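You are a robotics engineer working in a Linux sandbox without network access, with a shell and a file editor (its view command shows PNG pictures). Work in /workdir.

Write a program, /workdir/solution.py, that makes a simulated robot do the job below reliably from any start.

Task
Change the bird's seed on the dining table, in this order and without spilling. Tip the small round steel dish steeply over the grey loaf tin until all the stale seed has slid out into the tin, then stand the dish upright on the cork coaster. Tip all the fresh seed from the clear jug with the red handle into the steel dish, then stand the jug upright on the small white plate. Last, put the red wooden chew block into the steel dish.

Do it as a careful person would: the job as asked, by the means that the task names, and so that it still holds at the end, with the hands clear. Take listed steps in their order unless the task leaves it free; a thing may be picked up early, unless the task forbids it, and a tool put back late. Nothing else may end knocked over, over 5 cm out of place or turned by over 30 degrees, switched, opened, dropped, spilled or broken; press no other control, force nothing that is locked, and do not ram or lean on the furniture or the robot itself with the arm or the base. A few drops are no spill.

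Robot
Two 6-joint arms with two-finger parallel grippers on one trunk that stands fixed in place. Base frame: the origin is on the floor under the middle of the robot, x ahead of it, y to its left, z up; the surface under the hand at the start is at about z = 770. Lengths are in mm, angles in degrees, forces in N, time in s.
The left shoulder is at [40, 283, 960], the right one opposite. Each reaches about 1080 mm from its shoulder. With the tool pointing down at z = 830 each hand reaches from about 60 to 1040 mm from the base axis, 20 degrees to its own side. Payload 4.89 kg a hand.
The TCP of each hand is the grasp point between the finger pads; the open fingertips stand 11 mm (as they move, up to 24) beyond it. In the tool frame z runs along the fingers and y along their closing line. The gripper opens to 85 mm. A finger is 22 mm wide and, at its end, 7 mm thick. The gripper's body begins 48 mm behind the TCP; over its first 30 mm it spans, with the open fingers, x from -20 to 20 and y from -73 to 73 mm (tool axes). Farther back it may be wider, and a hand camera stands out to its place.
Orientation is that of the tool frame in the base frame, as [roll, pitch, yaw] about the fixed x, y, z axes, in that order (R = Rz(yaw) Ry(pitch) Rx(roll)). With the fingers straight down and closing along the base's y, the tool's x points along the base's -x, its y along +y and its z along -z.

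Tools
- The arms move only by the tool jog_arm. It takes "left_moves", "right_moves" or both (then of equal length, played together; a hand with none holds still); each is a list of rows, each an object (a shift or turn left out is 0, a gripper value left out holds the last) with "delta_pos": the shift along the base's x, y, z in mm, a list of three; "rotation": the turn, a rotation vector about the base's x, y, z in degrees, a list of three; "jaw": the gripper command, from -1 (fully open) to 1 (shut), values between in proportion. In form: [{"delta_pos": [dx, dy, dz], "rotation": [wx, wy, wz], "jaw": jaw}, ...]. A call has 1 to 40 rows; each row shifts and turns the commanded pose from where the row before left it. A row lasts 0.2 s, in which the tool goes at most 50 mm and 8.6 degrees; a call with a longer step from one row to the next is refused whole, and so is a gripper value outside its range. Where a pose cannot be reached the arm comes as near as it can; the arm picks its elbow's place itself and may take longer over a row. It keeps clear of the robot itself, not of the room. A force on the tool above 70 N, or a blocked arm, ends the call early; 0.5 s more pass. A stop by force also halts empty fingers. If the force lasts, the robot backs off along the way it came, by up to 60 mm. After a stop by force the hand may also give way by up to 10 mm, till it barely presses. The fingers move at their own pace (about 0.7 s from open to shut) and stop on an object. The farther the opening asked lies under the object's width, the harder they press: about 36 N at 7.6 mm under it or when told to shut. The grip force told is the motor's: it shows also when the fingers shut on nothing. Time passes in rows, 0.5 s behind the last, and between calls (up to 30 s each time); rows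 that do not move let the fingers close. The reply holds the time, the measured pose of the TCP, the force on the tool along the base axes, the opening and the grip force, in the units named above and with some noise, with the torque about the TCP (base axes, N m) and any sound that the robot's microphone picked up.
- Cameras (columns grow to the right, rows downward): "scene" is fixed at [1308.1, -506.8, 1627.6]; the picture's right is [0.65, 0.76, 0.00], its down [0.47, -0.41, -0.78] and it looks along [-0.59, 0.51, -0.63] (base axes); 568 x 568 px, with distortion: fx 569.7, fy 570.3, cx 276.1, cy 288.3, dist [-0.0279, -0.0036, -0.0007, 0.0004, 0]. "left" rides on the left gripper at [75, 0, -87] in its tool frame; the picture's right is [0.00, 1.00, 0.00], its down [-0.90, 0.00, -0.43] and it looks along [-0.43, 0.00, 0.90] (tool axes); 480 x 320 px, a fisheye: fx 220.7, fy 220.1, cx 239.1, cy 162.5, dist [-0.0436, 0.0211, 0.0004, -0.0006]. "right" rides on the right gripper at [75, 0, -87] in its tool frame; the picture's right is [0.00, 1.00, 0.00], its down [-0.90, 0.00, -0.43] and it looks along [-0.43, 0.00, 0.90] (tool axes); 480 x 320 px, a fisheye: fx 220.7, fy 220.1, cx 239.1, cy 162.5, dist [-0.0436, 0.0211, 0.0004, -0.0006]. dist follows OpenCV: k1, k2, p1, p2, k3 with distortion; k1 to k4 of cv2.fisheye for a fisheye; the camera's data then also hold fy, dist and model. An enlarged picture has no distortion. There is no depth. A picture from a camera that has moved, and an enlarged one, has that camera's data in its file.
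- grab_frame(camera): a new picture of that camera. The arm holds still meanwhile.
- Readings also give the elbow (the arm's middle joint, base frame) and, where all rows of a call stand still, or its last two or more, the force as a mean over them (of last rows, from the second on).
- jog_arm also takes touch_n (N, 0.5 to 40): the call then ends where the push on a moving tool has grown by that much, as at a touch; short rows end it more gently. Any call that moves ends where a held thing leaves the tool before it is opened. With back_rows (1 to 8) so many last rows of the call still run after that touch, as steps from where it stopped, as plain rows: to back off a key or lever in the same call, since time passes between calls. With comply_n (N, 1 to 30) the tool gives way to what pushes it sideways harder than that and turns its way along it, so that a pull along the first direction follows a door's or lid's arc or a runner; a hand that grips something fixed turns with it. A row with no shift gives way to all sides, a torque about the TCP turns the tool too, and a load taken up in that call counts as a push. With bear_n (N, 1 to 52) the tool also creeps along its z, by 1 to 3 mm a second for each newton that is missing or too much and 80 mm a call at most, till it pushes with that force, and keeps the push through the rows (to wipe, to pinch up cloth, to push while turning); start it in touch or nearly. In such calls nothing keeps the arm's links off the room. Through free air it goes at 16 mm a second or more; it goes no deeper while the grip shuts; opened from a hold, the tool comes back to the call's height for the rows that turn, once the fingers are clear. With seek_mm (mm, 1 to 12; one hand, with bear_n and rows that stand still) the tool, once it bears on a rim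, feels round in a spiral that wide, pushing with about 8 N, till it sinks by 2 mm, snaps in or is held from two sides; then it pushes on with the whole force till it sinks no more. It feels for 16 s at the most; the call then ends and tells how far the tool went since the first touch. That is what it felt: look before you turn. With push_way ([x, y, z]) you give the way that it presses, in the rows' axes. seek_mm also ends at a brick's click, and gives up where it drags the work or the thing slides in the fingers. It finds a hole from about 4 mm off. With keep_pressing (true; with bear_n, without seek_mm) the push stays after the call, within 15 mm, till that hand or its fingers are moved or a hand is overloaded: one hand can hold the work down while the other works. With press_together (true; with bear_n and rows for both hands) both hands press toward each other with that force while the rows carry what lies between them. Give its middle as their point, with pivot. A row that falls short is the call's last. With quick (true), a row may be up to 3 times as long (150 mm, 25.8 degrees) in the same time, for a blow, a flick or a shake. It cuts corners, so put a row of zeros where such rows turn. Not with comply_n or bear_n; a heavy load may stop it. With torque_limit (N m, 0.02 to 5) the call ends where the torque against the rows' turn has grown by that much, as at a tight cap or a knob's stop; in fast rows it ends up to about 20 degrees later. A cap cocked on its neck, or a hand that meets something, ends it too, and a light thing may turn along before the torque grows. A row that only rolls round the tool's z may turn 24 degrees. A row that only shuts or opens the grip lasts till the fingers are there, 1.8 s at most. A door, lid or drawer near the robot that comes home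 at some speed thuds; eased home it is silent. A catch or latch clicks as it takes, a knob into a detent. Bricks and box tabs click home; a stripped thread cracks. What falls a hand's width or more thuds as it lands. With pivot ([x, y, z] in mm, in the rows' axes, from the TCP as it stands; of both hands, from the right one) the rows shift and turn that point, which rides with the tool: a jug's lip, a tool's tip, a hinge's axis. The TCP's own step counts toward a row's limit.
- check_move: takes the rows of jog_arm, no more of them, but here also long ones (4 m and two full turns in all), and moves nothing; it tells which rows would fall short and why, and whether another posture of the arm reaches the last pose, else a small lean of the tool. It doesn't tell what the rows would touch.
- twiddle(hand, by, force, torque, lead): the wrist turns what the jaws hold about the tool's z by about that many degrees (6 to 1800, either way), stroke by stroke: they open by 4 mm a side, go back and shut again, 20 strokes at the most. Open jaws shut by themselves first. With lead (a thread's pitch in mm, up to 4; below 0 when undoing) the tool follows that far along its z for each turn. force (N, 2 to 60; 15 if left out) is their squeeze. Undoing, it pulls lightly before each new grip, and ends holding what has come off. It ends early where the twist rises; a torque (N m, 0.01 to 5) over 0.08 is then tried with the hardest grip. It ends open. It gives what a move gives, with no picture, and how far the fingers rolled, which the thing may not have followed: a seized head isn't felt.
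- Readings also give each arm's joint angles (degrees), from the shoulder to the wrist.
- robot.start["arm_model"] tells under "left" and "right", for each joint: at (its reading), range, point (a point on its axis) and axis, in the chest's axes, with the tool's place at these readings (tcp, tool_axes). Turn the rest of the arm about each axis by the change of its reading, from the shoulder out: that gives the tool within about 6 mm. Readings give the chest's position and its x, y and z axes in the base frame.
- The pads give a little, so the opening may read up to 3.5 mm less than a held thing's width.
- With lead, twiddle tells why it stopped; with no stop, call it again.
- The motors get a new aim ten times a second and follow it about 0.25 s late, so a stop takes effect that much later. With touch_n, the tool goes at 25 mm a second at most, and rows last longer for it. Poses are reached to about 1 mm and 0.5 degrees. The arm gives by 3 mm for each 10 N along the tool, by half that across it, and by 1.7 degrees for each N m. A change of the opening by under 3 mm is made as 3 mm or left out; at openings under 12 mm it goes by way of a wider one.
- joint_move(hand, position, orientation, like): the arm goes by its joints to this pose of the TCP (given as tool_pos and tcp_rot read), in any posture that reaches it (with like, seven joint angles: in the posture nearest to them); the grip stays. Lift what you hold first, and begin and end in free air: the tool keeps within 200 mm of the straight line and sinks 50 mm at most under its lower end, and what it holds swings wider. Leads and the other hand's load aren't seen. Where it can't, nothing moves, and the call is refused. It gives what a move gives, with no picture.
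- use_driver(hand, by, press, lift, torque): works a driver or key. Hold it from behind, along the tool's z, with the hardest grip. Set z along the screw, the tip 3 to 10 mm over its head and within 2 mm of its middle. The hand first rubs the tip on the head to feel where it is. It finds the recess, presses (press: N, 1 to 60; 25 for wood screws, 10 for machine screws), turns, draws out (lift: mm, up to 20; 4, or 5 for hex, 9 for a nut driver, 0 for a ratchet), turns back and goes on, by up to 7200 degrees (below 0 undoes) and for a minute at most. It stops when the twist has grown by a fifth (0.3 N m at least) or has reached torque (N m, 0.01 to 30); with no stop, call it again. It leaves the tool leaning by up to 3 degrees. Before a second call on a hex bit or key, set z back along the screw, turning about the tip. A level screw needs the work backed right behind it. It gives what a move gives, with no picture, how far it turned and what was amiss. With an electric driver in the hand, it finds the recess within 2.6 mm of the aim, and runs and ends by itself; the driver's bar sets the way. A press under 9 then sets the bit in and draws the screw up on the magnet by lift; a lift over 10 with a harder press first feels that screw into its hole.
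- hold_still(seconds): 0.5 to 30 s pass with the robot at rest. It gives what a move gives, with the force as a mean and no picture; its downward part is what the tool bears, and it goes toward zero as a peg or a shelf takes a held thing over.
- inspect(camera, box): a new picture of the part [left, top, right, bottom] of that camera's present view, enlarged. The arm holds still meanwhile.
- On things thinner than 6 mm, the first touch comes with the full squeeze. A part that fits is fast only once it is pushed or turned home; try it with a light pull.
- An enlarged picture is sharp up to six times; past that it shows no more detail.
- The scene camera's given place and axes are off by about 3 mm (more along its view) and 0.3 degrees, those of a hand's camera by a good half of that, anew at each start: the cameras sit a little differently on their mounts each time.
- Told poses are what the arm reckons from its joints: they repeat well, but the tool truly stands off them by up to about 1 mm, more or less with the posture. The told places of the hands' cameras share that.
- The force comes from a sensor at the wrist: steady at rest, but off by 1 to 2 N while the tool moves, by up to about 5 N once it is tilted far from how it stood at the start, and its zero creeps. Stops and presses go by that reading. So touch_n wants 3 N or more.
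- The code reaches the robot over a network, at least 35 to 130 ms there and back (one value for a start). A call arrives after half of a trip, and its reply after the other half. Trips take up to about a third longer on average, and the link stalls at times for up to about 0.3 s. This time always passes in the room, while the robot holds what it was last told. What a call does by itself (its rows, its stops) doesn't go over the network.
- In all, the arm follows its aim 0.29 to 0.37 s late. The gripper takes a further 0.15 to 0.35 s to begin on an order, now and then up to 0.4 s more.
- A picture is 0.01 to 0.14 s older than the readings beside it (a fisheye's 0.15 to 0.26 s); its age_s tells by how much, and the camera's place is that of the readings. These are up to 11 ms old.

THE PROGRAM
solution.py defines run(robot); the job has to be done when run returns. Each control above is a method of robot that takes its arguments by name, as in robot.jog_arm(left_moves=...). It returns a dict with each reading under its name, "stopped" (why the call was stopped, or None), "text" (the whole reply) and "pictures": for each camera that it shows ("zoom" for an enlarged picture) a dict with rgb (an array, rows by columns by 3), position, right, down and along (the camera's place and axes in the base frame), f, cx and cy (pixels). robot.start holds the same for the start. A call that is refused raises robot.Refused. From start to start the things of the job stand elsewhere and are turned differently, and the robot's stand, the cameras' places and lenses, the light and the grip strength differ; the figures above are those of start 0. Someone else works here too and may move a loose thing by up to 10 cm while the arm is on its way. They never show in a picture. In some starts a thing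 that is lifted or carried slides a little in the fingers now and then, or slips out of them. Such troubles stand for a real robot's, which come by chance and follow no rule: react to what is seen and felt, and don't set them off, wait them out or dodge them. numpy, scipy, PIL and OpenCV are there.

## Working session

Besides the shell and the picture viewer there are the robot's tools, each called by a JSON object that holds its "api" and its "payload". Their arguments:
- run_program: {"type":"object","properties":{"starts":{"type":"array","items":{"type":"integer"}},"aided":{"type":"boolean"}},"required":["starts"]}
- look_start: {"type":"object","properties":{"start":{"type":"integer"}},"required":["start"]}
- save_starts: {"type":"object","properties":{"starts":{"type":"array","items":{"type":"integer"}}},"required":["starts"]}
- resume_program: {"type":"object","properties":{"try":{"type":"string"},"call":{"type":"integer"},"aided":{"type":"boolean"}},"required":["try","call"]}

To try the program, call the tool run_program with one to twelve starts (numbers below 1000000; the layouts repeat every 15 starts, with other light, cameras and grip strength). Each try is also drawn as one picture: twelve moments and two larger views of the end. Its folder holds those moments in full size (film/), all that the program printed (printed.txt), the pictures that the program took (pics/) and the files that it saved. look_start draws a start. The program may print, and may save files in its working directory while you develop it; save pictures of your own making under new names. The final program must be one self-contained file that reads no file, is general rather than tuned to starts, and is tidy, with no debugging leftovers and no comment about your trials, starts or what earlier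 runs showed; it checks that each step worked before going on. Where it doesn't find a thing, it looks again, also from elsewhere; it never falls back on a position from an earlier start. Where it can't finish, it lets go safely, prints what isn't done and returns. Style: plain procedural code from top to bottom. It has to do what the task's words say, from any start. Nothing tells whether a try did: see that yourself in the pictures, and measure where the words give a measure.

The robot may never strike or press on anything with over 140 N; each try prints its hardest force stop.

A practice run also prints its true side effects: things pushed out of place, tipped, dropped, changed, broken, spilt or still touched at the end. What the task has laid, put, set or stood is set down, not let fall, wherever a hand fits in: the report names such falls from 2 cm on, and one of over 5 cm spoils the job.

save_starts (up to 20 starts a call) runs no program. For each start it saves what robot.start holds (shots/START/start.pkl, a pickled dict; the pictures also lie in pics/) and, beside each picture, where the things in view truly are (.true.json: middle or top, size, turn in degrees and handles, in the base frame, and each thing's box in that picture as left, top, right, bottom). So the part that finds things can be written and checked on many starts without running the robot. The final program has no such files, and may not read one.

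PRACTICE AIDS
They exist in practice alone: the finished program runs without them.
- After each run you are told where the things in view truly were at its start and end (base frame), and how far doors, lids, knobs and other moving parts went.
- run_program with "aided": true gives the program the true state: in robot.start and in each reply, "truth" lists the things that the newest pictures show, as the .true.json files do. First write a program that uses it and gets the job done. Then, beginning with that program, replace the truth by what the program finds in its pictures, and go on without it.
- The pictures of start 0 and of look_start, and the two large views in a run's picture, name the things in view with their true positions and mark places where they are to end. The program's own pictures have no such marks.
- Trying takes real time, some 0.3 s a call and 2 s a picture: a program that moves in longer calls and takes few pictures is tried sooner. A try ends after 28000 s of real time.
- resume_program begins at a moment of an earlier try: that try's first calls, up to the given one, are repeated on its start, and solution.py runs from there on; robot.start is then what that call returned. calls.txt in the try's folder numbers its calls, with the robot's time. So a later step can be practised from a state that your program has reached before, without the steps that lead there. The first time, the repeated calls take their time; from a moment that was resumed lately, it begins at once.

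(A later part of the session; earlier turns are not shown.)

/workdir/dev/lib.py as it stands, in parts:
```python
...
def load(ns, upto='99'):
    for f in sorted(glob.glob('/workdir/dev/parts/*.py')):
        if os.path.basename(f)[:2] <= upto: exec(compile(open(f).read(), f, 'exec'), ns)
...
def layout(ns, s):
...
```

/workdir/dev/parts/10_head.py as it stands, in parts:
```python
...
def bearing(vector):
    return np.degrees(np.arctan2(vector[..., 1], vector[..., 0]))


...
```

```bash
cd /workdir && cat dev/parts/20_plan.py dev/parts/40_move.py
```

```text
# ---------------------------------------------------------------- what the arm can do

def arm_posture(hand, tools):
    """Joint angles, spare reach and the centres of spheres round the arm, for tool poses."""
    side = SIDE[hand]
    base = np.array([60.0, 420.0 * side, 960.0])
    x, z = tools[..., :3, 0], tools[..., :3, 2]
    wrist = tools[..., :3, 3] - 242 * z
    away = np.maximum(np.linalg.norm((wrist - base)[..., :2], axis=-1), 135)
    swing = bearing(wrist - base) + side * np.degrees(np.arcsin(134 / away))
    ahead, outward = heading(swing), side * heading(swing + 90)
    cos_bend = np.clip(-(z * outward).sum(-1), -0.9999, 0.9999)
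    link = side * np.cross(z, outward) / np.sqrt(1 - cos_bend ** 2)[..., None]
    knee = wrist - 100 * link
    u, v = ((knee - base) * ahead).sum(-1), (knee - base)[..., 2]
    span = np.hypot(u, v)
    fold = np.arccos(np.clip((span ** 2 - 425 ** 2 - 392 ** 2) / (2 * 425 * 392), -1, 1))
    dip = np.arctan2(u, v) - np.arctan2(392 * np.sin(fold), 425 + 392 * np.cos(fold))
    pitch = dip + fold - np.arctan2(-link[..., 2], (link * ahead).sum(-1))
    roll = side * np.arctan2((np.cross(link, x) * z).sum(-1), -(link * x).sum(-1))
    joints = np.degrees(np.stack([dip, fold, pitch, np.arccos(cos_bend), roll], -1))
    elbow = base + 425 * (np.sin(dip)[..., None] * ahead + np.cos(dip)[..., None] * UP)
    forearm_end = knee + 127 * outward
    spheres = [elbow + (forearm_end - elbow) * part for part in (0, 0.25, 0.5, 0.75, 1)]
    spheres += [knee + 150 * outward, knee + 60 * outward, knee - 15 * outward, knee - 15 * link,
                wrist + 15 * link, wrist - 15 * z]
    radii = np.array([65.0, 48, 45, 45, 46, 46, 46, 46, 46, 46, 46])
    return joints, 817 - span, np.stack(spheres, -2), radii


def hand_spheres(opening):
    """Rows of x, y, z and radius in the tool frame: fingers, knuckles, camera, body."""
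    finger, knuckle = opening / 2 + 2, 34 + opening / 4
    tip = 24 - 13 * (opening / 85) ** 2
    rows = [[x, s * finger, tip - back, 6] for s in (-1, 1) for x in (-6, 6) for back in (5, 22)]
    rows += [[0, s * y, z, r] for s in (-1, 1)
             for y, z, r in ((finger + 12, -26, 16), (knuckle, -52, 19), (knuckle - 4, -75, 20))]
    rows += [[76, 0, -90, 24], [50, 0, -104, 16]]
    rows += [[0, 0, z, r] for z, r in ((-80, 34), (-115, 42), (-155, 42), (-195, 44))]
    return np.array(rows, float)


def load_spheres(name, grip):
    """Spheres on a held thing, in the tool frame; grip is the tool's pose in the thing's frame."""
    shape = SHAPES[name]
    if "foot" not in shape:
        points, radii = np.array([[0.0, 0.0, 15.0]]), [21]
    else:
        levels = np.linspace(0, 1, 2 + shape["height"] // 60)
        points = np.vstack([ring(shape["foot"] + t * (shape["radius"] - shape["foot"]),
                                 t * shape["height"], 12) for t in levels])
        radii = [1] * len(points)
        if name == "jug":
            points, radii = np.vstack([points, HANDLE[::2]]), radii + [8] * len(HANDLE[::2])
    return np.column_stack([placed(np.linalg.inv(grip), points), radii])


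def room_model(things, without=()):
    """Obstacles as upright rounded boxes, and the outline of the area known to be free of chairs."""
    boxes = [(60, 0, 0, 130, 530, 0, 820)]
    outline = [ring(90, 0, 8) + (60, 420 * side, 0) for side in (-1, 1)]
    for name, where in things.items():
        shape, yaw = SHAPES[name], bearing(where[:3, 0])
        outline.append(ring(shape["radius"] + shape["core"][0], 0, 8) + where[:3, 3])
        if name not in without:
            boxes.append((*where[:2, 3], yaw, *shape["core"], shape["radius"],
                          where[2, 3] + shape["height"]))
        if name == "jug" and "handle" not in without:
            boxes.append((*(where[:3, 3] + 62 * heading(yaw))[:2], yaw, 15, 0, 7, where[2, 3] + 116))
    return dict(boxes=boxes, outline=ConvexHull(np.vstack(outline)[:, :2]).equations)


def clearance(points, boxes):
    """Distance from each point to the table and to the nearest obstacle."""
    gap = points[..., 2] - TABLE
    for x, y, yaw, a, b, radius, top in boxes:
        c, s = np.cos(np.radians(yaw)), np.sin(np.radians(yaw))
        dx, dy = points[..., 0] - x, points[..., 1] - y
        beside = np.hypot(np.maximum(abs(c * dx + s * dy) - a, 0),
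                          np.maximum(abs(c * dy - s * dx) - b, 0)) - radius
        gap = np.minimum(gap, np.hypot(np.maximum(beside, 0), np.maximum(points[..., 2] - top, 0)))
    return gap


def worry(value, limit, ample):
    """0 where a value is ample, rising to 1 at its limit, and infinite past that."""
    part = np.maximum((ample - value) / (ample - limit), 0)
    return np.where(part > 1, np.inf, part ** 2)


def path_cost(hand, paths, room, opening, load=None, load_gap=(8, 30)):
    """How near each path (an array of tool poses) comes to the arm's limits and to the room."""
    joints, reach, arm, radii = arm_posture(hand, paths)
    dip, fold, pitch, bend, roll = np.moveaxis(joints, -1, 0)
    cost = (2 * worry(reach.min(-1), 6, 60) + worry(abs(bend - 90).max(-1), 76, 45)
            + worry(abs(roll).max(-1), 168, 140) + worry(fold.max(-1), 158, 140)
            + worry(pitch.max(-1), 262, 230) + worry(pitch.min(-1), -55, -20)
            + worry(dip.min(-1), -60, -40))
    cost[abs(np.diff(joints, axis=-2)).max((-1, -2), initial=0) > 100] = np.inf
    ok = np.isfinite(cost)
    if not ok.any():
        return cost
    paths, arm = paths[ok], arm[ok]
    body = hand_spheres(opening)
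    centres = placed(paths, body[:, :3])
    extra = worry((clearance(arm, room["boxes"]) - radii).min((-1, -2)), 10, 50)
    extra += worry((clearance(centres, room["boxes"]) - body[:, 3]).min((-1, -2)), 3, 25)
    if load is not None:
        gaps = clearance(placed(paths, load[:, :3]), room["boxes"]) - load[:, 3]
        extra += worry(gaps.min((-1, -2)), *load_gap)
    apart = np.linalg.norm(centres[..., 8:-2, None, :] - arm[..., None, :6, :], axis=-1)
    extra += worry((apart - body[8:-2, 3, None] - radii[:6]).min((-1, -2, -3)), 25, 60)
    parts, sizes = np.concatenate([arm, centres], -2), np.concatenate([radii, body[:, 3]])
    shoulders = [(60, 420 * side, 0, 0, 0, 205, 1040) for side in (-1, 1)]
    extra += worry((clearance(parts[..., 4:, :], shoulders) - sizes[4:]).min((-1, -2)), 0, 30)
    outside = (parts[..., :2] @ room["outline"][:, :2].T + room["outline"][:, 2]).max(-1) + sizes
    extra += 1.5 * worry(np.where(parts[..., 2] - sizes < 1120, outside, 0).max((-1, -2)), 260, 20)
    cost[ok] += extra
    return cost


def best_route(hand, start, goal, room, opening, load=None):
    """Cost and poses of a way up, over and down that turns the tool evenly about the vertical."""
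    change = goal[:3, :3] @ start[:3, :3].T
    _, _, qz, qw = Rotation.from_matrix(change).as_quat()
    twist = wrap(2 * np.degrees(np.arctan2(qz, qw)))
    swing = Rotation.from_matrix(turn(-twist * UP) @ change).as_rotvec(degrees=True)
    t = np.linspace(0, 1, 21)[:, None]
    line = start[:3, 3] + t * (goal[:3, 3] - start[:3, 3])
    inward = heading(bearing(np.array([60, 420 * SIDE[hand], 0]) - line[10]))
    routes, effort = [], []
    for yaw, rise, bow in itertools.product((twist, twist - np.copysign(360, twist)),
                                            (0, 40, 90, 150, 220), (0, 70, 150, -70)):
        lifted = line + bow * np.sin(np.pi * t) * inward
        lifted[:, 2] = np.maximum(line[:, 2], line[:, 2].min() + rise)
        over = pose(lifted, turn(t * yaw * UP) @ turn(t * swing) @ start[:3, :3])
        routes.append(np.concatenate([start[None], over, goal[None]]))
        effort.append((abs(yaw) + rise + abs(bow)) / 600)
    routes = np.array(routes)
    costs = path_cost(hand, routes[:, 1:-1], room, opening, load) + effort
    return costs.min(), routes[costs.argmin()]


def rim_pinch(name, where, side, lean):
    """Tool pose in a vessel's frame: one finger inside the wall, leaning along the rim."""
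    shape = SHAPES[name]
    taper = np.arctan2(shape["radius"] - shape["foot"], shape["height"])
    wall = np.cos(taper) * UP + np.sin(taper) * heading(where)
    along = side * heading(where + 90)
    sin, cos = np.sin(np.radians(lean)), np.cos(np.radians(lean))
    z, x = sin * along - cos * wall, -sin * wall - cos * along
    depth = PINCH_DEPTH[name] - 24 * cos - 11 * sin
    middle = (shape["radius"] - 4) * heading(where) + shape["height"] * UP
    return pose(middle - depth * wall - 4 * along, np.column_stack([x, np.cross(z, x), z]))


def grips_for(name):
    if name == "red block":
        return [pose([0, 0, 29], leaning_tool(azimuth, lean))
                for azimuth in (0, 90, 180, 270) for lean in (0, 20, 35)]
    free = range(45, 316, 15) if name == "jug" else range(0, 360, 15)
    return [rim_pinch(name, where, side, lean) @ standing([0, 0, 0], flip)
            for where in free for side in (-1, 1) for lean in LEANS[name] for flip in FLIPS]


def tipped(name, things, lip_angle, direction, tilt, slide=0.0):
    """Pose of a vessel tilted toward a heading, with its lip just over what it is poured into."""
    shape, pour = SHAPES[name], POURS[name]
    target = things[pour["into"]]
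    lip_angle, direction, tilt, slide = np.broadcast_arrays(lip_angle, direction, tilt, slide)
    rotation = (turn(heading(direction + 90) * tilt[..., None])
                @ turn(np.multiply.outer(direction - lip_angle, UP)))
    lip = shape["radius"] * heading(lip_angle) + shape["height"] * UP
    wall_slope = np.pi / 2 + np.arctan2(shape["radius"] - shape["foot"], shape["height"]) - np.radians(tilt)
    rise = SHAPES[pour["into"]]["height"] + pour["over_rim"] + 50 * np.sin(np.maximum(wall_slope, 0))
    spot = (target[:3, 3] + slide[..., None] * target[:3, 0] + rise[..., None] * UP
            - pour["before_middle"] * heading(direction))
    return pose(spot - np.einsum("...ij,...j->...i", rotation, lip), rotation)


def pour_options(hand, name, grip, things):
    """Feasible pours as (cost, first tool pose, last tool pose, settings), the best first."""
    pour = POURS[name]
    pinch = bearing(grip[:3, 3])
    forward = np.sign(grip[:3, 2] @ heading(pinch + 90))
    lips = [pinch + forward * angle for angle in range(105, 181, 15)]
    if name == "jug":
        lips = [angle for angle in lips if abs(wrap(angle)) >= 75]
    slides = (0, -45, 45) if pour["into"] == "tin" else (0,)
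    settings = np.array(list(itertools.product(lips, range(0, 360, 12), slides)), float)
    if not len(settings):
        return []
    lip, direction, slide = settings.T[..., None]
    paths = tipped(name, things, lip, direction, np.linspace(pour["start"], pour["end"], 5), slide) @ grip
    costs = path_cost(hand, paths, room_model(things, (name, "handle" if name == "jug" else "")), 10,
                      load_spheres(name, grip), (2, 4))
    costs += abs(slide[:, 0]) / 300 + worry(abs(lip[:, 0] - pinch), 60, 135)
    return [(costs[i], paths[i, 0], paths[i, -1], settings[i])
            for i in np.argsort(costs)[:8] if np.isfinite(costs[i])]


def place_options(hand, name, grip, things, spot):
    """Feasible ways to set a held thing down, as (cost, tool pose above, tool pose there)."""
    leans = (0, 15, 30) if name == "red block" else (0,)
    yaws = np.arange(0, 360, 12.0)
    there = np.concatenate([standing(spot, yaws) @ pose([0, 0, 0], turn(-lean * grip[:3, 1])) @ grip
                            for lean in leans])
    paths = np.stack([shifted(there, 45 * UP), there], 1)
    skip = (name, "handle") if name == "jug" else (name, "dish") if name == "red block" else (name,)
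    room = room_model(things, skip)
    costs = path_cost(hand, paths, room, PINCH_OPENING) + np.repeat(leans, len(yaws)) / 60
    return [(costs[i], paths[i, 0], paths[i, 1]) for i in np.argsort(costs)[:8] if np.isfinite(costs[i])]


def with_route(hand, name, grip, things, start, options):
    """The option that is cheapest together with the way to it: (cost, route, option)."""
    room = room_model(things, (name, "handle" if name == "jug" else ""))
    best = (np.inf, None, None)
    for option in options:
        if option[0] < best[0]:
            cost, route = best_route(hand, start, option[1], room, 10, load_spheres(name, grip))
            if cost + option[0] < best[0]:
                best = (cost + option[0], route, option)
    return best


def choose_grip(name, things, spot, pour):
    """The hand and grip that best serve the pick, the pour (if any) and the setting down."""
    grips = np.array(grips_for(name))
    at = things[name] @ grips
    opening = BLOCK_OPENING if name == "red block" else PINCH_OPENING
    picks = np.stack([shifted(at, 70 * UP), at], 1)
    ranked = []
    for hand in SIDE:
        costs = path_cost(hand, picks, room_model(things, (name,)), opening)
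        for i in np.flatnonzero(np.isfinite(costs)):
            ranked.append((costs[i], hand, i))
    ranked.sort()
    staged, bound = [], np.inf
    for cost, hand, i in ranked:
        if cost > bound:
            break
        stages = [place_options(hand, name, grips[i], things, spot)]
        if stages[0] and pour and cost + stages[0][0][0] < bound:
            stages.insert(0, pour_options(hand, name, grips[i], things))
        if all(stages) and len(stages) == 1 + pour:
            total = cost + sum(options[0][0] for options in stages)
            bound = min(bound, total + 0.7)
            staged.append((total, cost, hand, i, stages))
    best = (np.inf, None, None)
    for total, cost, hand, i, stages in sorted(staged, key=lambda entry: entry[0])[:25]:
        if total >= best[0]:
            break
        start = shifted(at[i], 30 * UP)
        info = []
        for options in stages:
            more, _, option = with_route(hand, name, grips[i], things, start, options)
            cost += more
            if option is None:
                break
            start = option[1]
            info.append((more, option[0], option[3:]))
        if cost < best[0]:
            best = (cost, hand, grips[i], info)
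    return best


PINCH_DEPTH = {"dish": 23, "jug": 30}
LEANS = {"dish": (35, 45, 52), "jug": (40, 50, 60)}
FLIPS = (0,)

# ---------------------------------------------------------------- moving

def tool_pose(job, hand):
    reading = job["reading"]
    rotation = Rotation.from_euler("xyz", reading[hand + "_tcp_rot"], degrees=True).as_matrix()
    return pose(reading[hand + "_tool_pos"], rotation)


def rows_through(poses, step, step_turn):
    """Rows for jog_arm that pass along the poses at an even pace, easing in and out."""
    shifts = np.diff(poses[:, :3, 3], axis=0)
    turns = np.array([turn_between(a, b) for a, b in zip(poses, poses[1:])])
    lengths = np.maximum(np.linalg.norm(shifts, axis=1) / step, np.linalg.norm(turns, axis=1) / step_turn)
    marks = np.concatenate([[0], np.cumsum(lengths + 1e-6)])
    count = int(np.ceil(marks[-1] + 0.01))
    pace = np.ones(count) if count < 3 else np.concatenate([[0.5], np.ones(count - 1), [0.5]])
    rows, last = [], poses[0]
    for mark in np.cumsum(pace) / pace.sum() * marks[-1]:
        i = min(np.searchsorted(marks, mark), len(poses) - 1) - 1
        part = (mark - marks[i]) / (marks[i + 1] - marks[i])
        here = pose(poses[i, :3, 3] + part * shifts[i], turn(part * turns[i]) @ poses[i, :3, :3])
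        rows.append({"delta_pos": (here[:3, 3] - last[:3, 3]).tolist(),
                     "rotation": turn_between(last, here).tolist()})
        last = here
    return rows


def move(job, hand, poses, step=40, step_turn=8, opening=None, touch=None):
    """Go through the poses. Returns True if a touch that was asked for ended the move."""
    poses = np.concatenate([tool_pose(job, hand)[None], np.reshape(poses, (-1, 4, 4))])
    rows = rows_through(poses, step, step_turn)
    if opening is not None:
        rows[0]["jaw"] = 1 - 2 * opening / 85
    extra = {} if touch is None else {"touch_n": touch}
    for first in range(0, len(rows), 40):
        job["reading"] = job["robot"].jog_arm(**{hand + "_moves": rows[first:first + 40]}, **extra)
        stopped = job["reading"]["stopped"]
        if stopped and touch is not None and "as was asked" in stopped:
            return True
        if stopped:
            raise Trouble(stopped)
    for settle in (True, False):
        now = tool_pose(job, hand)
        if (np.linalg.norm(now[:3, 3] - poses[-1, :3, 3]) < 4
                and np.linalg.norm(turn_between(now, poses[-1])) < 2):
            return False
        if settle:
            wait(job, 0.5)
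    raise Trouble(f"the {hand} hand fell short of its aim")


def wait(job, seconds):
    job["reading"] = job["robot"].hold_still(seconds=seconds)


def set_fingers(job, hand, opening):
    job["reading"] = job["robot"].jog_arm(**{hand + "_moves": [{"jaw": 1 - 2 * opening / 85}]})
    return job["reading"][hand + "_grip_width"]


def travel(job, hand, goal, opening):
    """Take the empty hand to a pose by a way that is clear of everything seen."""
    cost, route = best_route(hand, tool_pose(job, hand), goal, room_model(job["things"]), opening)
    if not np.isfinite(cost):
        raise Trouble(f"no clear way for the {hand} hand")
    move(job, hand, route, opening=opening)


def rest_pose(hand):
    """Up and back at its own side, from where the hand's camera overlooks the table."""
    return pose([330, 480 * SIDE[hand], 1260], leaning_tool(-40 * SIDE[hand], 30))
```

```bash
cd /workdir && cat dev/lib.py dev/t5.py dev/exphead.py dev/exp1.py dev/base.py dev/t1.py dev/mont.py
```

```text
import glob, json, pickle, time, sys, os
def load(ns, upto='99'):
    for f in sorted(glob.glob('/workdir/dev/parts/*.py')):
        if os.path.basename(f)[:2] <= upto: exec(compile(open(f).read(), f, 'exec'), ns)
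def true_things(ns, lst):
    np=ns['np']; out={}
    names={'bird seed cup':'dish','loaf tin':'tin','cork coaster':'coaster','measuring jug':'jug','side plate':'plate'}
    for t in lst:
        n=names.get(t['name']) or ('blue block' if 'red block' in out else 'red block')
        c=np.array(t['centre'],float); c[2]=t['foot_top_z'][0]
        c+=ns['heading'](np.float64(t['yaw']))*{'dish':2,'jug':-18}.get(n,0)
        out[n]=ns['standing'](c,float(t['yaw']))
    return out
def layout(ns, s):
    lst=[]
    for st in (s,s+15):
        for c in ('scene','left','right'):
            f=f'/workdir/shots/{st}/pics/000_{c}.true.json'
            if os.path.exists(f):
                for t in json.load(open(f))['things']:
                    if not any(u['centre']==t['centre'] for u in lst): lst.append(t)
    return true_things(ns,lst)
import sys; sys.path.insert(0,'dev')
from lib import *
load(globals(),'20')
np.set_printoptions(precision=2,suppress=True)
if len(sys.argv)>1: exec(sys.argv[1])
def desc(name,things,b):
    if b[1] is None: return 'NONE'
    G=b[2]; T=things[name]@G
    return f"{b[0]:.2f} {b[1]:5s} lean {np.degrees(np.arccos(-T[2,2])):.0f} az {bearing(T[:3,2]):.0f} camup {T[2,0]>0} pinch {bearing(G[:3,3]):.0f} "+' '.join(f"({a:.2f},{c:.2f},{d})" for a,c,d in b[3])
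for s in range(15):
    th=layout(globals(),s); t0=time.time()
    spot=th['coaster'][:3,3]+7*UP
    print(s,'dish',desc('dish',th,choose_grip('dish',th,spot,True)),round(time.time()-t0,1)); t0=time.time()
    th['dish']=standing(spot)
    spot=th['plate'][:3,3]+6*UP
    print('   jug',desc('jug',th,choose_grip('jug',th,spot,True)),round(time.time()-t0,1)); t0=time.time()
    th['jug']=standing(spot,180.)
    print('   blk',desc('red block',th,choose_grip('red block',th,th['dish'][:3,3]+20*UP,False)),round(time.time()-t0,1))

def true_things(lst):
    out={}
    names={'bird seed cup':'dish','loaf tin':'tin','cork coaster':'coaster','measuring jug':'jug','side plate':'plate'}
    for t in lst:
        n=names.get(t['name']) or ('blue block' if 'red block' in out else 'red block')
        c=np.array(t['centre'],float); c[2]=t['foot_top_z'][0]
        c+=heading(np.float64(t['yaw']))*{'dish':2,'jug':-18}.get(n,0)
        out[n]=standing(c,float(t['yaw']))
    return out

def zoom_scene(robot,P,half=50):
    p=robot.start['pictures']['scene']; d=np.array(P)-p['position']
    u,v=p['f']*(d@p['right'])/(d@p['along'])+p['cx'],p['f']*(d@p['down'])/(d@p['along'])+p['cy']
    return robot.inspect(camera='scene',box=[int(u-half),int(v-half),int(u+half),int(v+half)])


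def true_things(lst):
    out={}
    names={'bird seed cup':'dish','loaf tin':'tin','cork coaster':'coaster','measuring jug':'jug','side plate':'plate'}
    for t in lst:
        n=names.get(t['name']) or ('blue block' if 'red block' in out else 'red block')
        c=np.array(t['centre'],float); c[2]=t['foot_top_z'][0]
        c+=heading(np.float64(t['yaw']))*{'dish':2,'jug':-18}.get(n,0)
        out[n]=standing(c,float(t['yaw']))
    return out

def zoom_scene(robot,P,half=50):
    p=robot.start['pictures']['scene']; d=np.array(P)-p['position']
    u,v=p['f']*(d@p['right'])/(d@p['along'])+p['cx'],p['f']*(d@p['down'])/(d@p['along'])+p['cy']
    return robot.inspect(camera='scene',box=[int(u-half),int(v-half),int(u+half),int(v+half)])

def run(robot):
    np.set_printoptions(precision=2,suppress=True)
    job=dict(robot=robot,reading=robot.start,things=true_things(robot.start['truth']))
    th=job['things']
    for h in SIDE:
        move(job,h,[shifted(tool_pose(job,h),UP*(1260-tool_pose(job,h)[2,3])),rest_pose(h)])
    for c in ('scene','left','right'): robot.grab_frame(camera=c)
    for name,seat in (('dish','coaster'),('jug','plate')):
        spot=th[seat][:3,3]+SEAT[seat]*UP
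        cost,H,G,info=choose_grip(name,th,spot,True); print(name,cost,H,info)
        at=th[name]@G
        travel(job,H,shifted(at,70*UP),PINCH_OPENING)
        robot.grab_frame(camera=H)
        print(move(job,H,at,touch=8)); print(set_fingers(job,H,0))
        move(job,H,shifted(at,30*UP),step=10); wait(job,1); print(job['reading'][H+'_mean force'],job['reading'][H+'_grip_width'])
        robot.grab_frame(camera=H); z=zoom_scene(robot,at[:3,3]); print([(t['name'],t['centre'],t['tilt']) for t in z['truth'] if t['tilt']])
        c,route,opt=with_route(H,name,G,th,tool_pose(job,H),pour_options(H,name,G,th))
        move(job,H,route,step=30,step_turn=6)
        lip,d,sl=opt[3]; a=POURS[name]['start']
        for b in ((85,95,100,105,110,115,120,125,135) if name=='dish' else (95,100,105,110,115,120,125,130)):
            move(job,H,tipped(name,th,lip,d,np.linspace(a,b,5),sl)@G,step_turn=1.0 if b>95 else 2); a=b
            wait(job,0.7); print(b,job['reading'][H+'_mean force'],job['reading'][H+'_grip_width'],job['reading']['time_s'])
            z=zoom_scene(robot,th[POURS[name]['into']][:3,3]+60*UP,55); robot.grab_frame(camera=H)
            print([(t['name'],t['centre'],t['tilt']) for t in z['truth'] if t['tilt']])
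        move(job,H,tipped(name,th,lip,d,np.linspace(a,POURS[name]['start'],9),sl)@G)
        c,route,opt=with_route(H,name,G,th,tool_pose(job,H),place_options(H,name,G,th,spot))
        move(job,H,route,step=30,step_turn=6)
        move(job,H,shifted(opt[2],12*UP))
        print(move(job,H,shifted(opt[2],-10*UP),touch=4,step=3), tool_pose(job,H)[:3,3]-opt[2][:3,3])
        set_fingers(job,H,PINCH_OPENING)
        move(job,H,shifted(opt[2],70*UP),step=20)
        th[name]=opt[2]@np.linalg.inv(G)
        robot.grab_frame(camera=H); zoom_scene(robot,spot)
    zoom_scene(robot,th['dish'][:3,3])
import math, pickle, time
import numpy as np, cv2
from scipy.spatial.transform import Rotation as Rot

def pose_of(r, hand):
    return np.array(r[hand+'_tool_pos'],float), Rot.from_euler('xyz', r[hand+'_tcp_rot'], degrees=True).as_matrix()

def tool_R(az, down, roll=0.0):
    """tool z points along azimuth az, 'down' degrees below level; camera (tool +x) on top for roll 0"""
    a, d = math.radians(az), math.radians(down)
    z = np.array([math.cos(a)*math.cos(d), math.sin(a)*math.cos(d), -math.sin(d)])
    x = np.array([math.cos(a)*math.sin(d), math.sin(a)*math.sin(d), math.cos(d)])
    R = np.column_stack([x, np.cross(z, x), z])
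    return R @ Rot.from_euler('z', roll, degrees=True).as_matrix()

def rows_to(p0,R0,p1,R1,step=40,turn=8,jaw=None):
    w = Rot.from_matrix(R1@R0.T).as_rotvec(degrees=True)
    n = max(1,int(math.ceil(max(np.linalg.norm(p1-p0)/step, np.linalg.norm(w)/turn))))
    row={'delta_pos':((p1-p0)/n).tolist(),'rotation':(w/n).tolist()}
    if jaw is not None: row['jaw']=jaw
    return [dict(row) for _ in range(n)]

def go(robot, r, hand, p, R, step=40, turn=8, jaw=None, **kw):
    p0,R0=pose_of(r,hand)
    rows=rows_to(p0,R0,np.array(p,float),R,step,turn,jaw)
    for i in range(0,len(rows),40):
        r=robot.jog_arm(**{hand+'_moves':rows[i:i+40]},**kw)
        if r['stopped']: print('STOP',r['stopped']); break
    return r

def project(pic, P):
    d=np.atleast_2d(np.asarray(P,float))-pic['position']
    x,y,z=d@pic['right'],d@pic['down'],d@pic['along']
    fy=pic.get('fy',pic['f'])
    if pic.get('model')=='fisheye':
        rr=np.hypot(x,y)+1e-9; th=np.arctan2(rr,z); k=pic['dist']
        td=th*(1+k[0]*th**2+k[1]*th**4+k[2]*th**6+k[3]*th**8)
        a,b=x/rr*td,y/rr*td
    else:
        a,b=x/z,y/z
        if 'dist' in pic:
            k1,k2,p1,p2,k3=pic['dist']; r2=a*a+b*b; g=1+k1*r2+k2*r2**2+k3*r2**3
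            a,b=a*g+2*p1*a*b+p2*(r2+2*a*a), b*g+p1*(r2+2*b*b)+2*p2*a*b
    return np.column_stack([pic['f']*a+pic['cx'],fy*b+pic['cy']])

def zoom_on(robot,cam,P,half):
    pic=robot.grab_frame(camera=cam)['pictures'][cam]
    u,v=project(pic,P)[0]
    return robot.inspect(camera=cam,box=[int(u-half),int(v-half),int(u+half),int(v+half)])['pictures']['zoom']

UP=np.array([0,0,1.])
SIDE={'left':1,'right':-1}
def unit(az):
    a=np.radians(az); return np.stack([np.cos(a),np.sin(a),np.zeros_like(a)],-1)
def rot(axis,deg):
    return Rot.from_rotvec(np.asarray(axis,float)*deg,degrees=True).as_matrix()
def frame(p,R):
    T=np.eye(4); T[:3,:3]=R; T[:3,3]=p; return T
def ik(hand,T):
    h=SIDE[hand]; B=np.array([60,420*h,960.])
    x,z,p=T[...,:3,0],T[...,:3,2],T[...,:3,3]
    P5=p-242*z; d=P5-B
    dist=np.maximum(np.hypot(d[...,0],d[...,1]),135)
    psi=np.degrees(np.arctan2(d[...,1],d[...,0])+h*np.arcsin(134/dist))
    e=unit(psi); n=unit(psi+90)
    c6=np.clip(-h*(z*n).sum(-1),-.9999,.9999); s6=np.sqrt(1-c6**2)
    v=(z+h*c6[...,None]*n)/s6[...,None]; w=np.cross(v,n)
    a=np.degrees(np.arctan2(-w[...,2],(w*e).sum(-1)))
    P4=P5-100*w
    u,k=((P4-B)*e).sum(-1),(P4-B)[...,2]; L=np.hypot(u,k)
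    q4=np.arccos(np.clip((L*L-425**2-392**2)/(2*425*392),-1,1))
    q2=np.degrees(np.arctan2(u,k)-np.arctan2(392*np.sin(q4),425+392*np.cos(q4))); q4=np.degrees(q4)
    q7=-h*np.degrees(np.arctan2((np.cross(-w,x)*z).sum(-1),(-w*x).sum(-1)))
    q=np.stack([-h*psi,q2,q4,q2+q4-a,np.degrees(np.arccos(c6)),q7],-1)
    return q,817-L,P4,P5
def pinch(radius,height,taper,beta,lean,depth):
    """tool pose in the vessel frame; lean>0: the tool points anticlockwise along the rim"""
    u=unit(beta); t=unit(beta+90)
    tp=math.radians(taper)
    wall=UP*math.cos(tp)+u*math.sin(tp)
    l=math.radians(lean)
    z=-wall*math.cos(l)+t*math.sin(l)
    x=-np.sign(lean)*(wall*math.sin(l)+t*math.cos(l))
    p=u*(radius-3)+UP*height-wall*depth-t*5*math.sin(l)
    return frame(p,np.column_stack([x,np.cross(z,x),z]))
def follow(robot,r,hand,poses,jaw=None,**kw):
    p0,R0=pose_of(r,hand); rows=[]
    for T in poses:
        rows+=rows_to(p0,R0,T[:3,3],T[:3,:3],45,8,jaw); p0,R0=T[:3,3],T[:3,:3]
    for i in range(0,len(rows),40):
        r=robot.jog_arm(**{hand+'_moves':rows[i:i+40]},**kw)
        if r['stopped']: print('STOP',r['stopped']); break
    return r
def show(r,hand,tag=''):
    print(tag,r['time_s'],*[(k[len(hand)+1:],v) for k,v in r.items() if k.startswith(hand+'_') and 'elbow' not in k],[k for k in r if 'sound' in k or 'hear' in k])
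def tr(robot,name):
    z=robot.grab_frame(camera='scene')
    print('   truth',[(t['name'],t['centre'],t['yaw'],t['tilt'],t['foot_top_z']) for t in z['truth'] if name in t['name']])
    return z

def upright(xy,z,yaw=0.):
    return frame([xy[0],xy[1],z],rot(UP,yaw))
def tipped(V,lip_az,lip_world,pour_az,theta,clear):
    R=rot(unit(pour_az+90),theta)@rot(UP,pour_az-lip_az)
    lip=V['top']*unit(lip_az)+V['h']*UP
    th=math.radians(theta)
    rise=max(0,V['h']*math.cos(th)-(V['top']-V['foot'])*math.sin(th))
    return frame(np.array(lip_world)+UP*(rise+clear)-R@lip,R)
DISH=dict(top=44,foot=35.5,h=50,taper=9.6)
JUG=dict(top=44,foot=37,h=120,taper=3.3)
def back(T,d):
    T=T.copy(); T[:3,3]-=T[:3,2]*d; return T
def raised(T,d):
    T=T.copy(); T[2,3]+=d; return T
def jaw_for(w): return 1-2*w/85
def zoom_scene(robot,P,half=50):
    u,v=project(robot.start['pictures']['scene'],P)[0]
    return robot.inspect(camera='scene',box=[int(u-half),int(v-half),int(u+half),int(v+half)])
import sys; sys.path.insert(0,'dev')
from base import *
import json
def loadpic(f):
    p=json.load(open(f+'.json')); p={k:(np.array(v) if isinstance(v,list) else v) for k,v in p.items()}
    p['rgb']=cv2.imread(f+'.png')[:,:,::-1].copy(); return p
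d=pickle.load(open('shots/0/start.pkl','rb'))
def fkall(m,q):
    T=np.eye(4); pts=[]
    for i in range(7):
        pts.append(T[:3,:3]@np.array(m['point'][i])+T[:3,3]+[0,0,960])
        a=np.array(m['axis'][i]); 
        if not a.any(): continue
        R=Rot.from_rotvec(a/np.linalg.norm(a)*math.radians(q[i]-m['at'][i])).as_matrix(); p=np.array(m['point'][i])
        S=np.eye(4); S[:3,:3]=R; S[:3,3]=p-R@p; T=T@S
    return np.round(pts), T[:3,:3]@m['tcp']+T[:3,3]+[0,0,960]
if __name__=='__main__':
    print(fkall(d['arm_model']['right'],[-18.5, 30.8, 0.0, 116.6, 169.6, 41.0, -61.8]))
    print(fkall(d['arm_model']['left'],[-19.6, 27.8, 0.0, 140.0, 183.5, 36.8, -71.0]))
    print(fkall(d['arm_model']['left'],[34.9, 28.7, 0.0, 119.9, 171.0, 130.0, 57.5]))
    # rectify side views onto vertical planes
    out=[]
    for f,c,az in [('004_zoom',[822,-198],-37),('015_zoom',[619,157],31),('021_zoom',[619,157],-59)]:
        p=loadpic('runs/004_start0/pics/'+f)
        e=np.array([math.cos(math.radians(az)),math.sin(math.radians(az)),0])
        S=5
        u,v=np.meshgrid(np.arange(-80*S,80*S)/S,np.arange(135*S,-15*S,-1)/S)
        P=np.array([*c,770])+u[...,None]*e+v[...,None]*np.array([0,0,1.])
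        uv=project(p,P.reshape(-1,3)).reshape(*u.shape,2).astype(np.float32)
        im=cv2.remap(p['rgb'],uv[...,0],uv[...,1],cv2.INTER_CUBIC)[:,:,::-1].copy()
        im=(255*(im/255.)**0.7).astype(np.uint8)
        for x in range(-80,80,10): cv2.line(im,((x+80)*S,0),((x+80)*S,750),(0,255,0) if x==0 else (90,160,90),1); cv2.putText(im,str(x),((x+80)*S+2,745),0,0.4,(0,255,255))
        for y in range(-10,135,10): cv2.line(im,(0,(135-y)*S),(800,(135-y)*S),(90,160,90),1); cv2.putText(im,str(y),(2,(135-y)*S-2),0,0.4,(0,255,255))
        out.append(im)
    cv2.imwrite('pics/a.png',np.hstack(out[:2])); cv2.imwrite('pics/b.png',out[2])
import sys, numpy as np, cv2
def mont(files, out, cols=3, size=568, gamma=1.0):
    ims=[]
    for f in files:
        im=cv2.imread(f) if isinstance(f,str) else f
        s=size/max(im.shape[:2]); im=cv2.resize(im,None,fx=s,fy=s,interpolation=cv2.INTER_AREA if s<1 else cv2.INTER_CUBIC)
        if gamma!=1: im=(255*(im/255.)**gamma).astype(np.uint8)
        if isinstance(f,str): cv2.putText(im,f.split('/')[-1][:-4],(4,14),0,0.45,(0,255,255),1)
        ims.append(im)
    h=max(i.shape[0] for i in ims); w=max(i.shape[1] for i in ims)
    rows=(len(ims)+cols-1)//cols
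    M=np.zeros((rows*h,cols*w,3),np.uint8)
    for k,i in enumerate(ims): M[k//cols*h:k//cols*h+i.shape[0],k%cols*w:k%cols*w+i.shape[1]]=i
    cv2.imwrite(out,M)
if __name__=='__main__':
    mont(sys.argv[5:],sys.argv[1],int(sys.argv[2]),int(sys.argv[3]),float(sys.argv[4]))
```

```bash
cd /workdir && cat dev/exp2.py; ls runs; python3 - <<'E'
import sys; sys.path.insert(0,'dev')
from lib import *
load(globals(),'20')
np.set_printoptions(precision=0,suppress=True)
import pickle
for s in range(15):
    th=layout(globals(),s)
    d=pickle.load(open(f'shots/{s}/start.pkl','rb'))
    print(s,' '.join(f"{n}:{T[:2,3]}"+(f"@{bearing(T[:3,0]):.0f}" if n in('jug','tin','red block') else '') for n,T in th.items()), 'cam',np.array(d['pictures']['scene']['position']))
E
cat shots/0/pics/000_scene.true.json | head -c 2500
```

```text
def run(robot):
    np.set_printoptions(precision=1,suppress=True)
    job=dict(robot=robot,reading=robot.start,things=true_things(robot.start['truth']))
    th=job['things']; H='left'
    move(job,'right',[shifted(tool_pose(job,'right'),UP*(1260-tool_pose(job,'right')[2,3])),rest_pose('right')])
    def truth(G,tag):
        V=tool_pose(job,H)@np.linalg.inv(G)
        z=zoom_scene(robot,placed(V,np.array([[18,0,60.]]))[0],60)
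        t=[t for t in z['truth'] if 'jug' in t['name']][0]
        print('  ',tag,'centre off',np.array(t['centre'])-placed(V,np.array([[18,0,60.]]))[0],'handle off',np.array(t['handles'][0])-placed(V,np.array([[74,0,67.]]))[0],'tilt',t['tilt'],round(tilt_of(V),1),'w',job['reading'][H+'_grip_width'],job['reading'][H+'_grip_force'],job['reading'][H+'_wrist_force'])
        return z
    def handle(alpha,h,x): return pose([x,0,h],leaning_tool(180,90-alpha))
    tests=[('rim',45,25),('rim',35,29),('rim',52,21),('han',30,0),('han',45,0)]
    for kind,a,D in tests:
        if kind=='rim':
            PINCH_DEPTH['jug']=D
            G=rim_pinch('jug',-10-90-bearing(th['jug'][:3,0]),1,a); lip=bearing(G[:3,3])+135
        else:
            G=handle(a,100,76) ; lip=-135
        print(kind,a,D)
        at=th['jug']@G
        pre=shifted(at,60*UP) if kind=='rim' else shifted(at,-60*at[:3,2])
        travel(job,H,pre,PINCH_OPENING)
        print('   touch',move(job,H,at,touch=8)); set_fingers(job,H,0); wait(job,.5); truth(G,'shut')
        move(job,H,shifted(at,60*UP),step=15); truth(G,'lifted'); robot.grab_frame(camera=H)
        V0=shifted(th['jug'],60*UP); c=placed(V0,np.array([[0,0,80.]]))[0]; ax=heading(bearing(V0[:3,0])+lip+90)
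        P=np.array([pose(c,turn(ax*t))@pose(-c,np.eye(3))@V0@G for t in np.linspace(0,85,8)])
        move(job,H,P,step_turn=6)
        move(job,H,[shifted(P[-1],UP*d) for d in (8,0,8,0)],step=8); truth(G,'tilted'); robot.grab_frame(camera=H)
        move(job,H,P[::-1],step_turn=6); truth(G,'back')
        V=th['jug']
        if (kind,a,D)==tests[2]: V=standing([640,480,770],bearing(V[:3,0])-100.); 
        at=V@G
        move(job,H,[shifted(at,60*UP),shifted(at,10*UP)]); move(job,H,shifted(at,-10*UP),touch=4,step=3)
        set_fingers(job,H,PINCH_OPENING)
        move(job,H,shifted(at,70*UP) if kind=='rim' else shifted(at,-60*at[:3,2]),step=20)
        th['jug']=true_things(zoom_scene(robot,V[:3,3]+60*UP)['truth'])['jug']
002_start0
003_start0
004_start0
005_start0
006_start0
007_start17
007_start2
008_start17
008_start2
008_start32
0 dish:[620. 155.] tin:[881. 327.]@78 coaster:[742.  86.] jug:[ 808. -187.]@-37 plate:[ 375. -104.] red block:[720. -35.]@93 blue block:[721. 226.] cam [1308. -507. 1628.]
1 dish:[632.  99.] tin:[910. 234.]@33 coaster:[1017.  -61.] jug:[807. -57.]@80 plate:[465.   0.] red block:[ 641. -139.]@-162 blue block:[721. 226.] cam [1376. -168. 1663.]
2 dish:[377. 605.] tin:[398. 832.]@-172 coaster:[773. 720.] jug:[717. 511.]@-33 plate:[447. 190.] red block:[440. 429.]@-77 blue block:[350. 720.] cam [1038.  -48. 1575.]
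3 dish:[710. 137.] tin:[995. 347.]@-119 coaster:[ 900. -133.] jug:[693. -37.]@-126 plate:[389. -86.] red block:[ 536. -172.]@-29 cam [1408.  586. 2118.]
4 dish:[662. 148.] tin:[819. 348.]@163 coaster:[795.  51.] jug:[ 613. -120.]@-180 plate:[320. -88.] red block:[522. -42.]@133 blue block:[686. 262.] cam [ 756. -510. 1778.]
5 dish:[532. 105.] tin:[957. 395.]@-17 coaster:[931. -28.] jug:[611. -16.]@41 plate:[374.  -8.] red block:[773.  22.]@-116 cam [1241.  815. 1530.]
6 dish:[655. 104.] tin:[875. 376.]@164 coaster:[866.  73.] jug:[ 648. -155.]@-180 plate:[396. -61.] red block:[600. -23.]@42 cam [1220. -692. 1910.]
7 dish:[703. 185.] tin:[998. 427.]@0 coaster:[961. -32.] jug:[817.  21.]@-137 plate:[434. -66.] red block:[617.  86.]@-176 cam [1432. -257. 1702.]
8 dish:[561. 139.] tin:[983. 372.]@-137 coaster:[974.  20.] jug:[648. -85.]@-180 plate:[385. -58.] red block:[606. 241.]@-79 cam [1314. -114. 1808.]
9 dish:[564. 130.] tin:[842. 261.]@-35 coaster:[783. -61.] jug:[ 614. -127.]@131 plate:[ 391. -190.] red block:[491.  53.]@-22 blue block:[721. 226.] cam [ 978. -528. 1629.]
10 dish:[642. 199.] tin:[969. 445.]@-108 coaster:[948. -16.] jug:[806. -70.]@-148 plate:[418. -62.] red block:[664.  -5.]@-9 blue block:[757. 262.] cam [1457.  107. 1735.]
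11 dish:[703. 190.] tin:[952. 257.]@64 coaster:[769.  59.] jug:[ 863. -150.]@79 plate:[488. -78.] red block:[525.  68.]@-108 blue block:[757. 262.] cam [1233. -333. 1729.]
12 dish:[578. 131.] tin:[973. 342.]@-172 coaster:[ 787. -102.] jug:[ 648. -155.]@-180 plate:[ 375. -192.] red block:[508. -12.]@106 blue block:[721. 226.] cam [1305. -518. 1544.]
13 dish:[640. 199.] tin:[962. 238.]@-131 coaster:[873. -73.] jug:[702.  25.]@-168 plate:[402. -96.] red block:[539. -37.]@-44 cam [1092. -360. 1792.]
14 dish:[565.  62.] tin:[980. 294.]@60 coaster:[ 921. -108.] jug:[ 811. -177.]@-37 plate:[397. -78.] red block:[ 612. -175.]@-69 blue block:[721. 226.] cam [ 853. -618. 1769.]
{"time_s": 0.0, "things": [{"name": "bird seed cup", "centre": [619.0, 157.0, 795.0], "size": [92.0, 88.0, 51.0], "yaw": -59.0, "tilt": 0, "foot_top_z": [770.0, 821.0], "box": [278, 291, 320, 332]}, {"name": "loaf tin", "centre": [881.0, 327.0, 802.0], "size": [230.0, 120.0, 65.0], "yaw": 78.0, "tilt": 0, "foot_top_z": [770.0, 835.0], "box": [384, 294, 504, 381]}, {"name": "cork coaster", "centre": [742.0, 86.0, 773.0], "size": [96.0, 96.0, 7.0], "yaw": 155.0, "tilt": 0, "foot_top_z": [770.0, 777.0], "box": [290, 348, 337, 383]}, {"name": "measuring jug", "centre": [822.0, -198.0, 830.0], "size": [131.0, 88.0, 120.0], "yaw": -37.0, "tilt": 0, "foot_top_z": [770.0, 890.0], "handles": [[867.0, -231.0, 837.0]], "box": [196, 395, 251, 491]}, {"name": "side plate", "centre": [375.0, -104.0, 781.0], "size": [184.0, 184.0, 22.0], "yaw": -54.0, "tilt": 0, "foot_top_z": [770.0, 792.0], "box": [99, 286, 181, 340]}, {"name": "wooden chew block", "centre": [720.0, -35.0, 785.0], "size": [30.0, 30.0, 30.0], "yaw": 93.0, "tilt": 0, "foot_top_z": [770.0, 800.0], "box": [251, 372, 271, 396]}]}
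```

```bash
cd /workdir && python3 dev/mont.py pics/m.png 4 480 0.8 $(for s in 0 1 2 3 4 5 6 7 8 9 10 11; do echo shots/$s/pics/000_scene.png; done)
```

```text
(no output)
```

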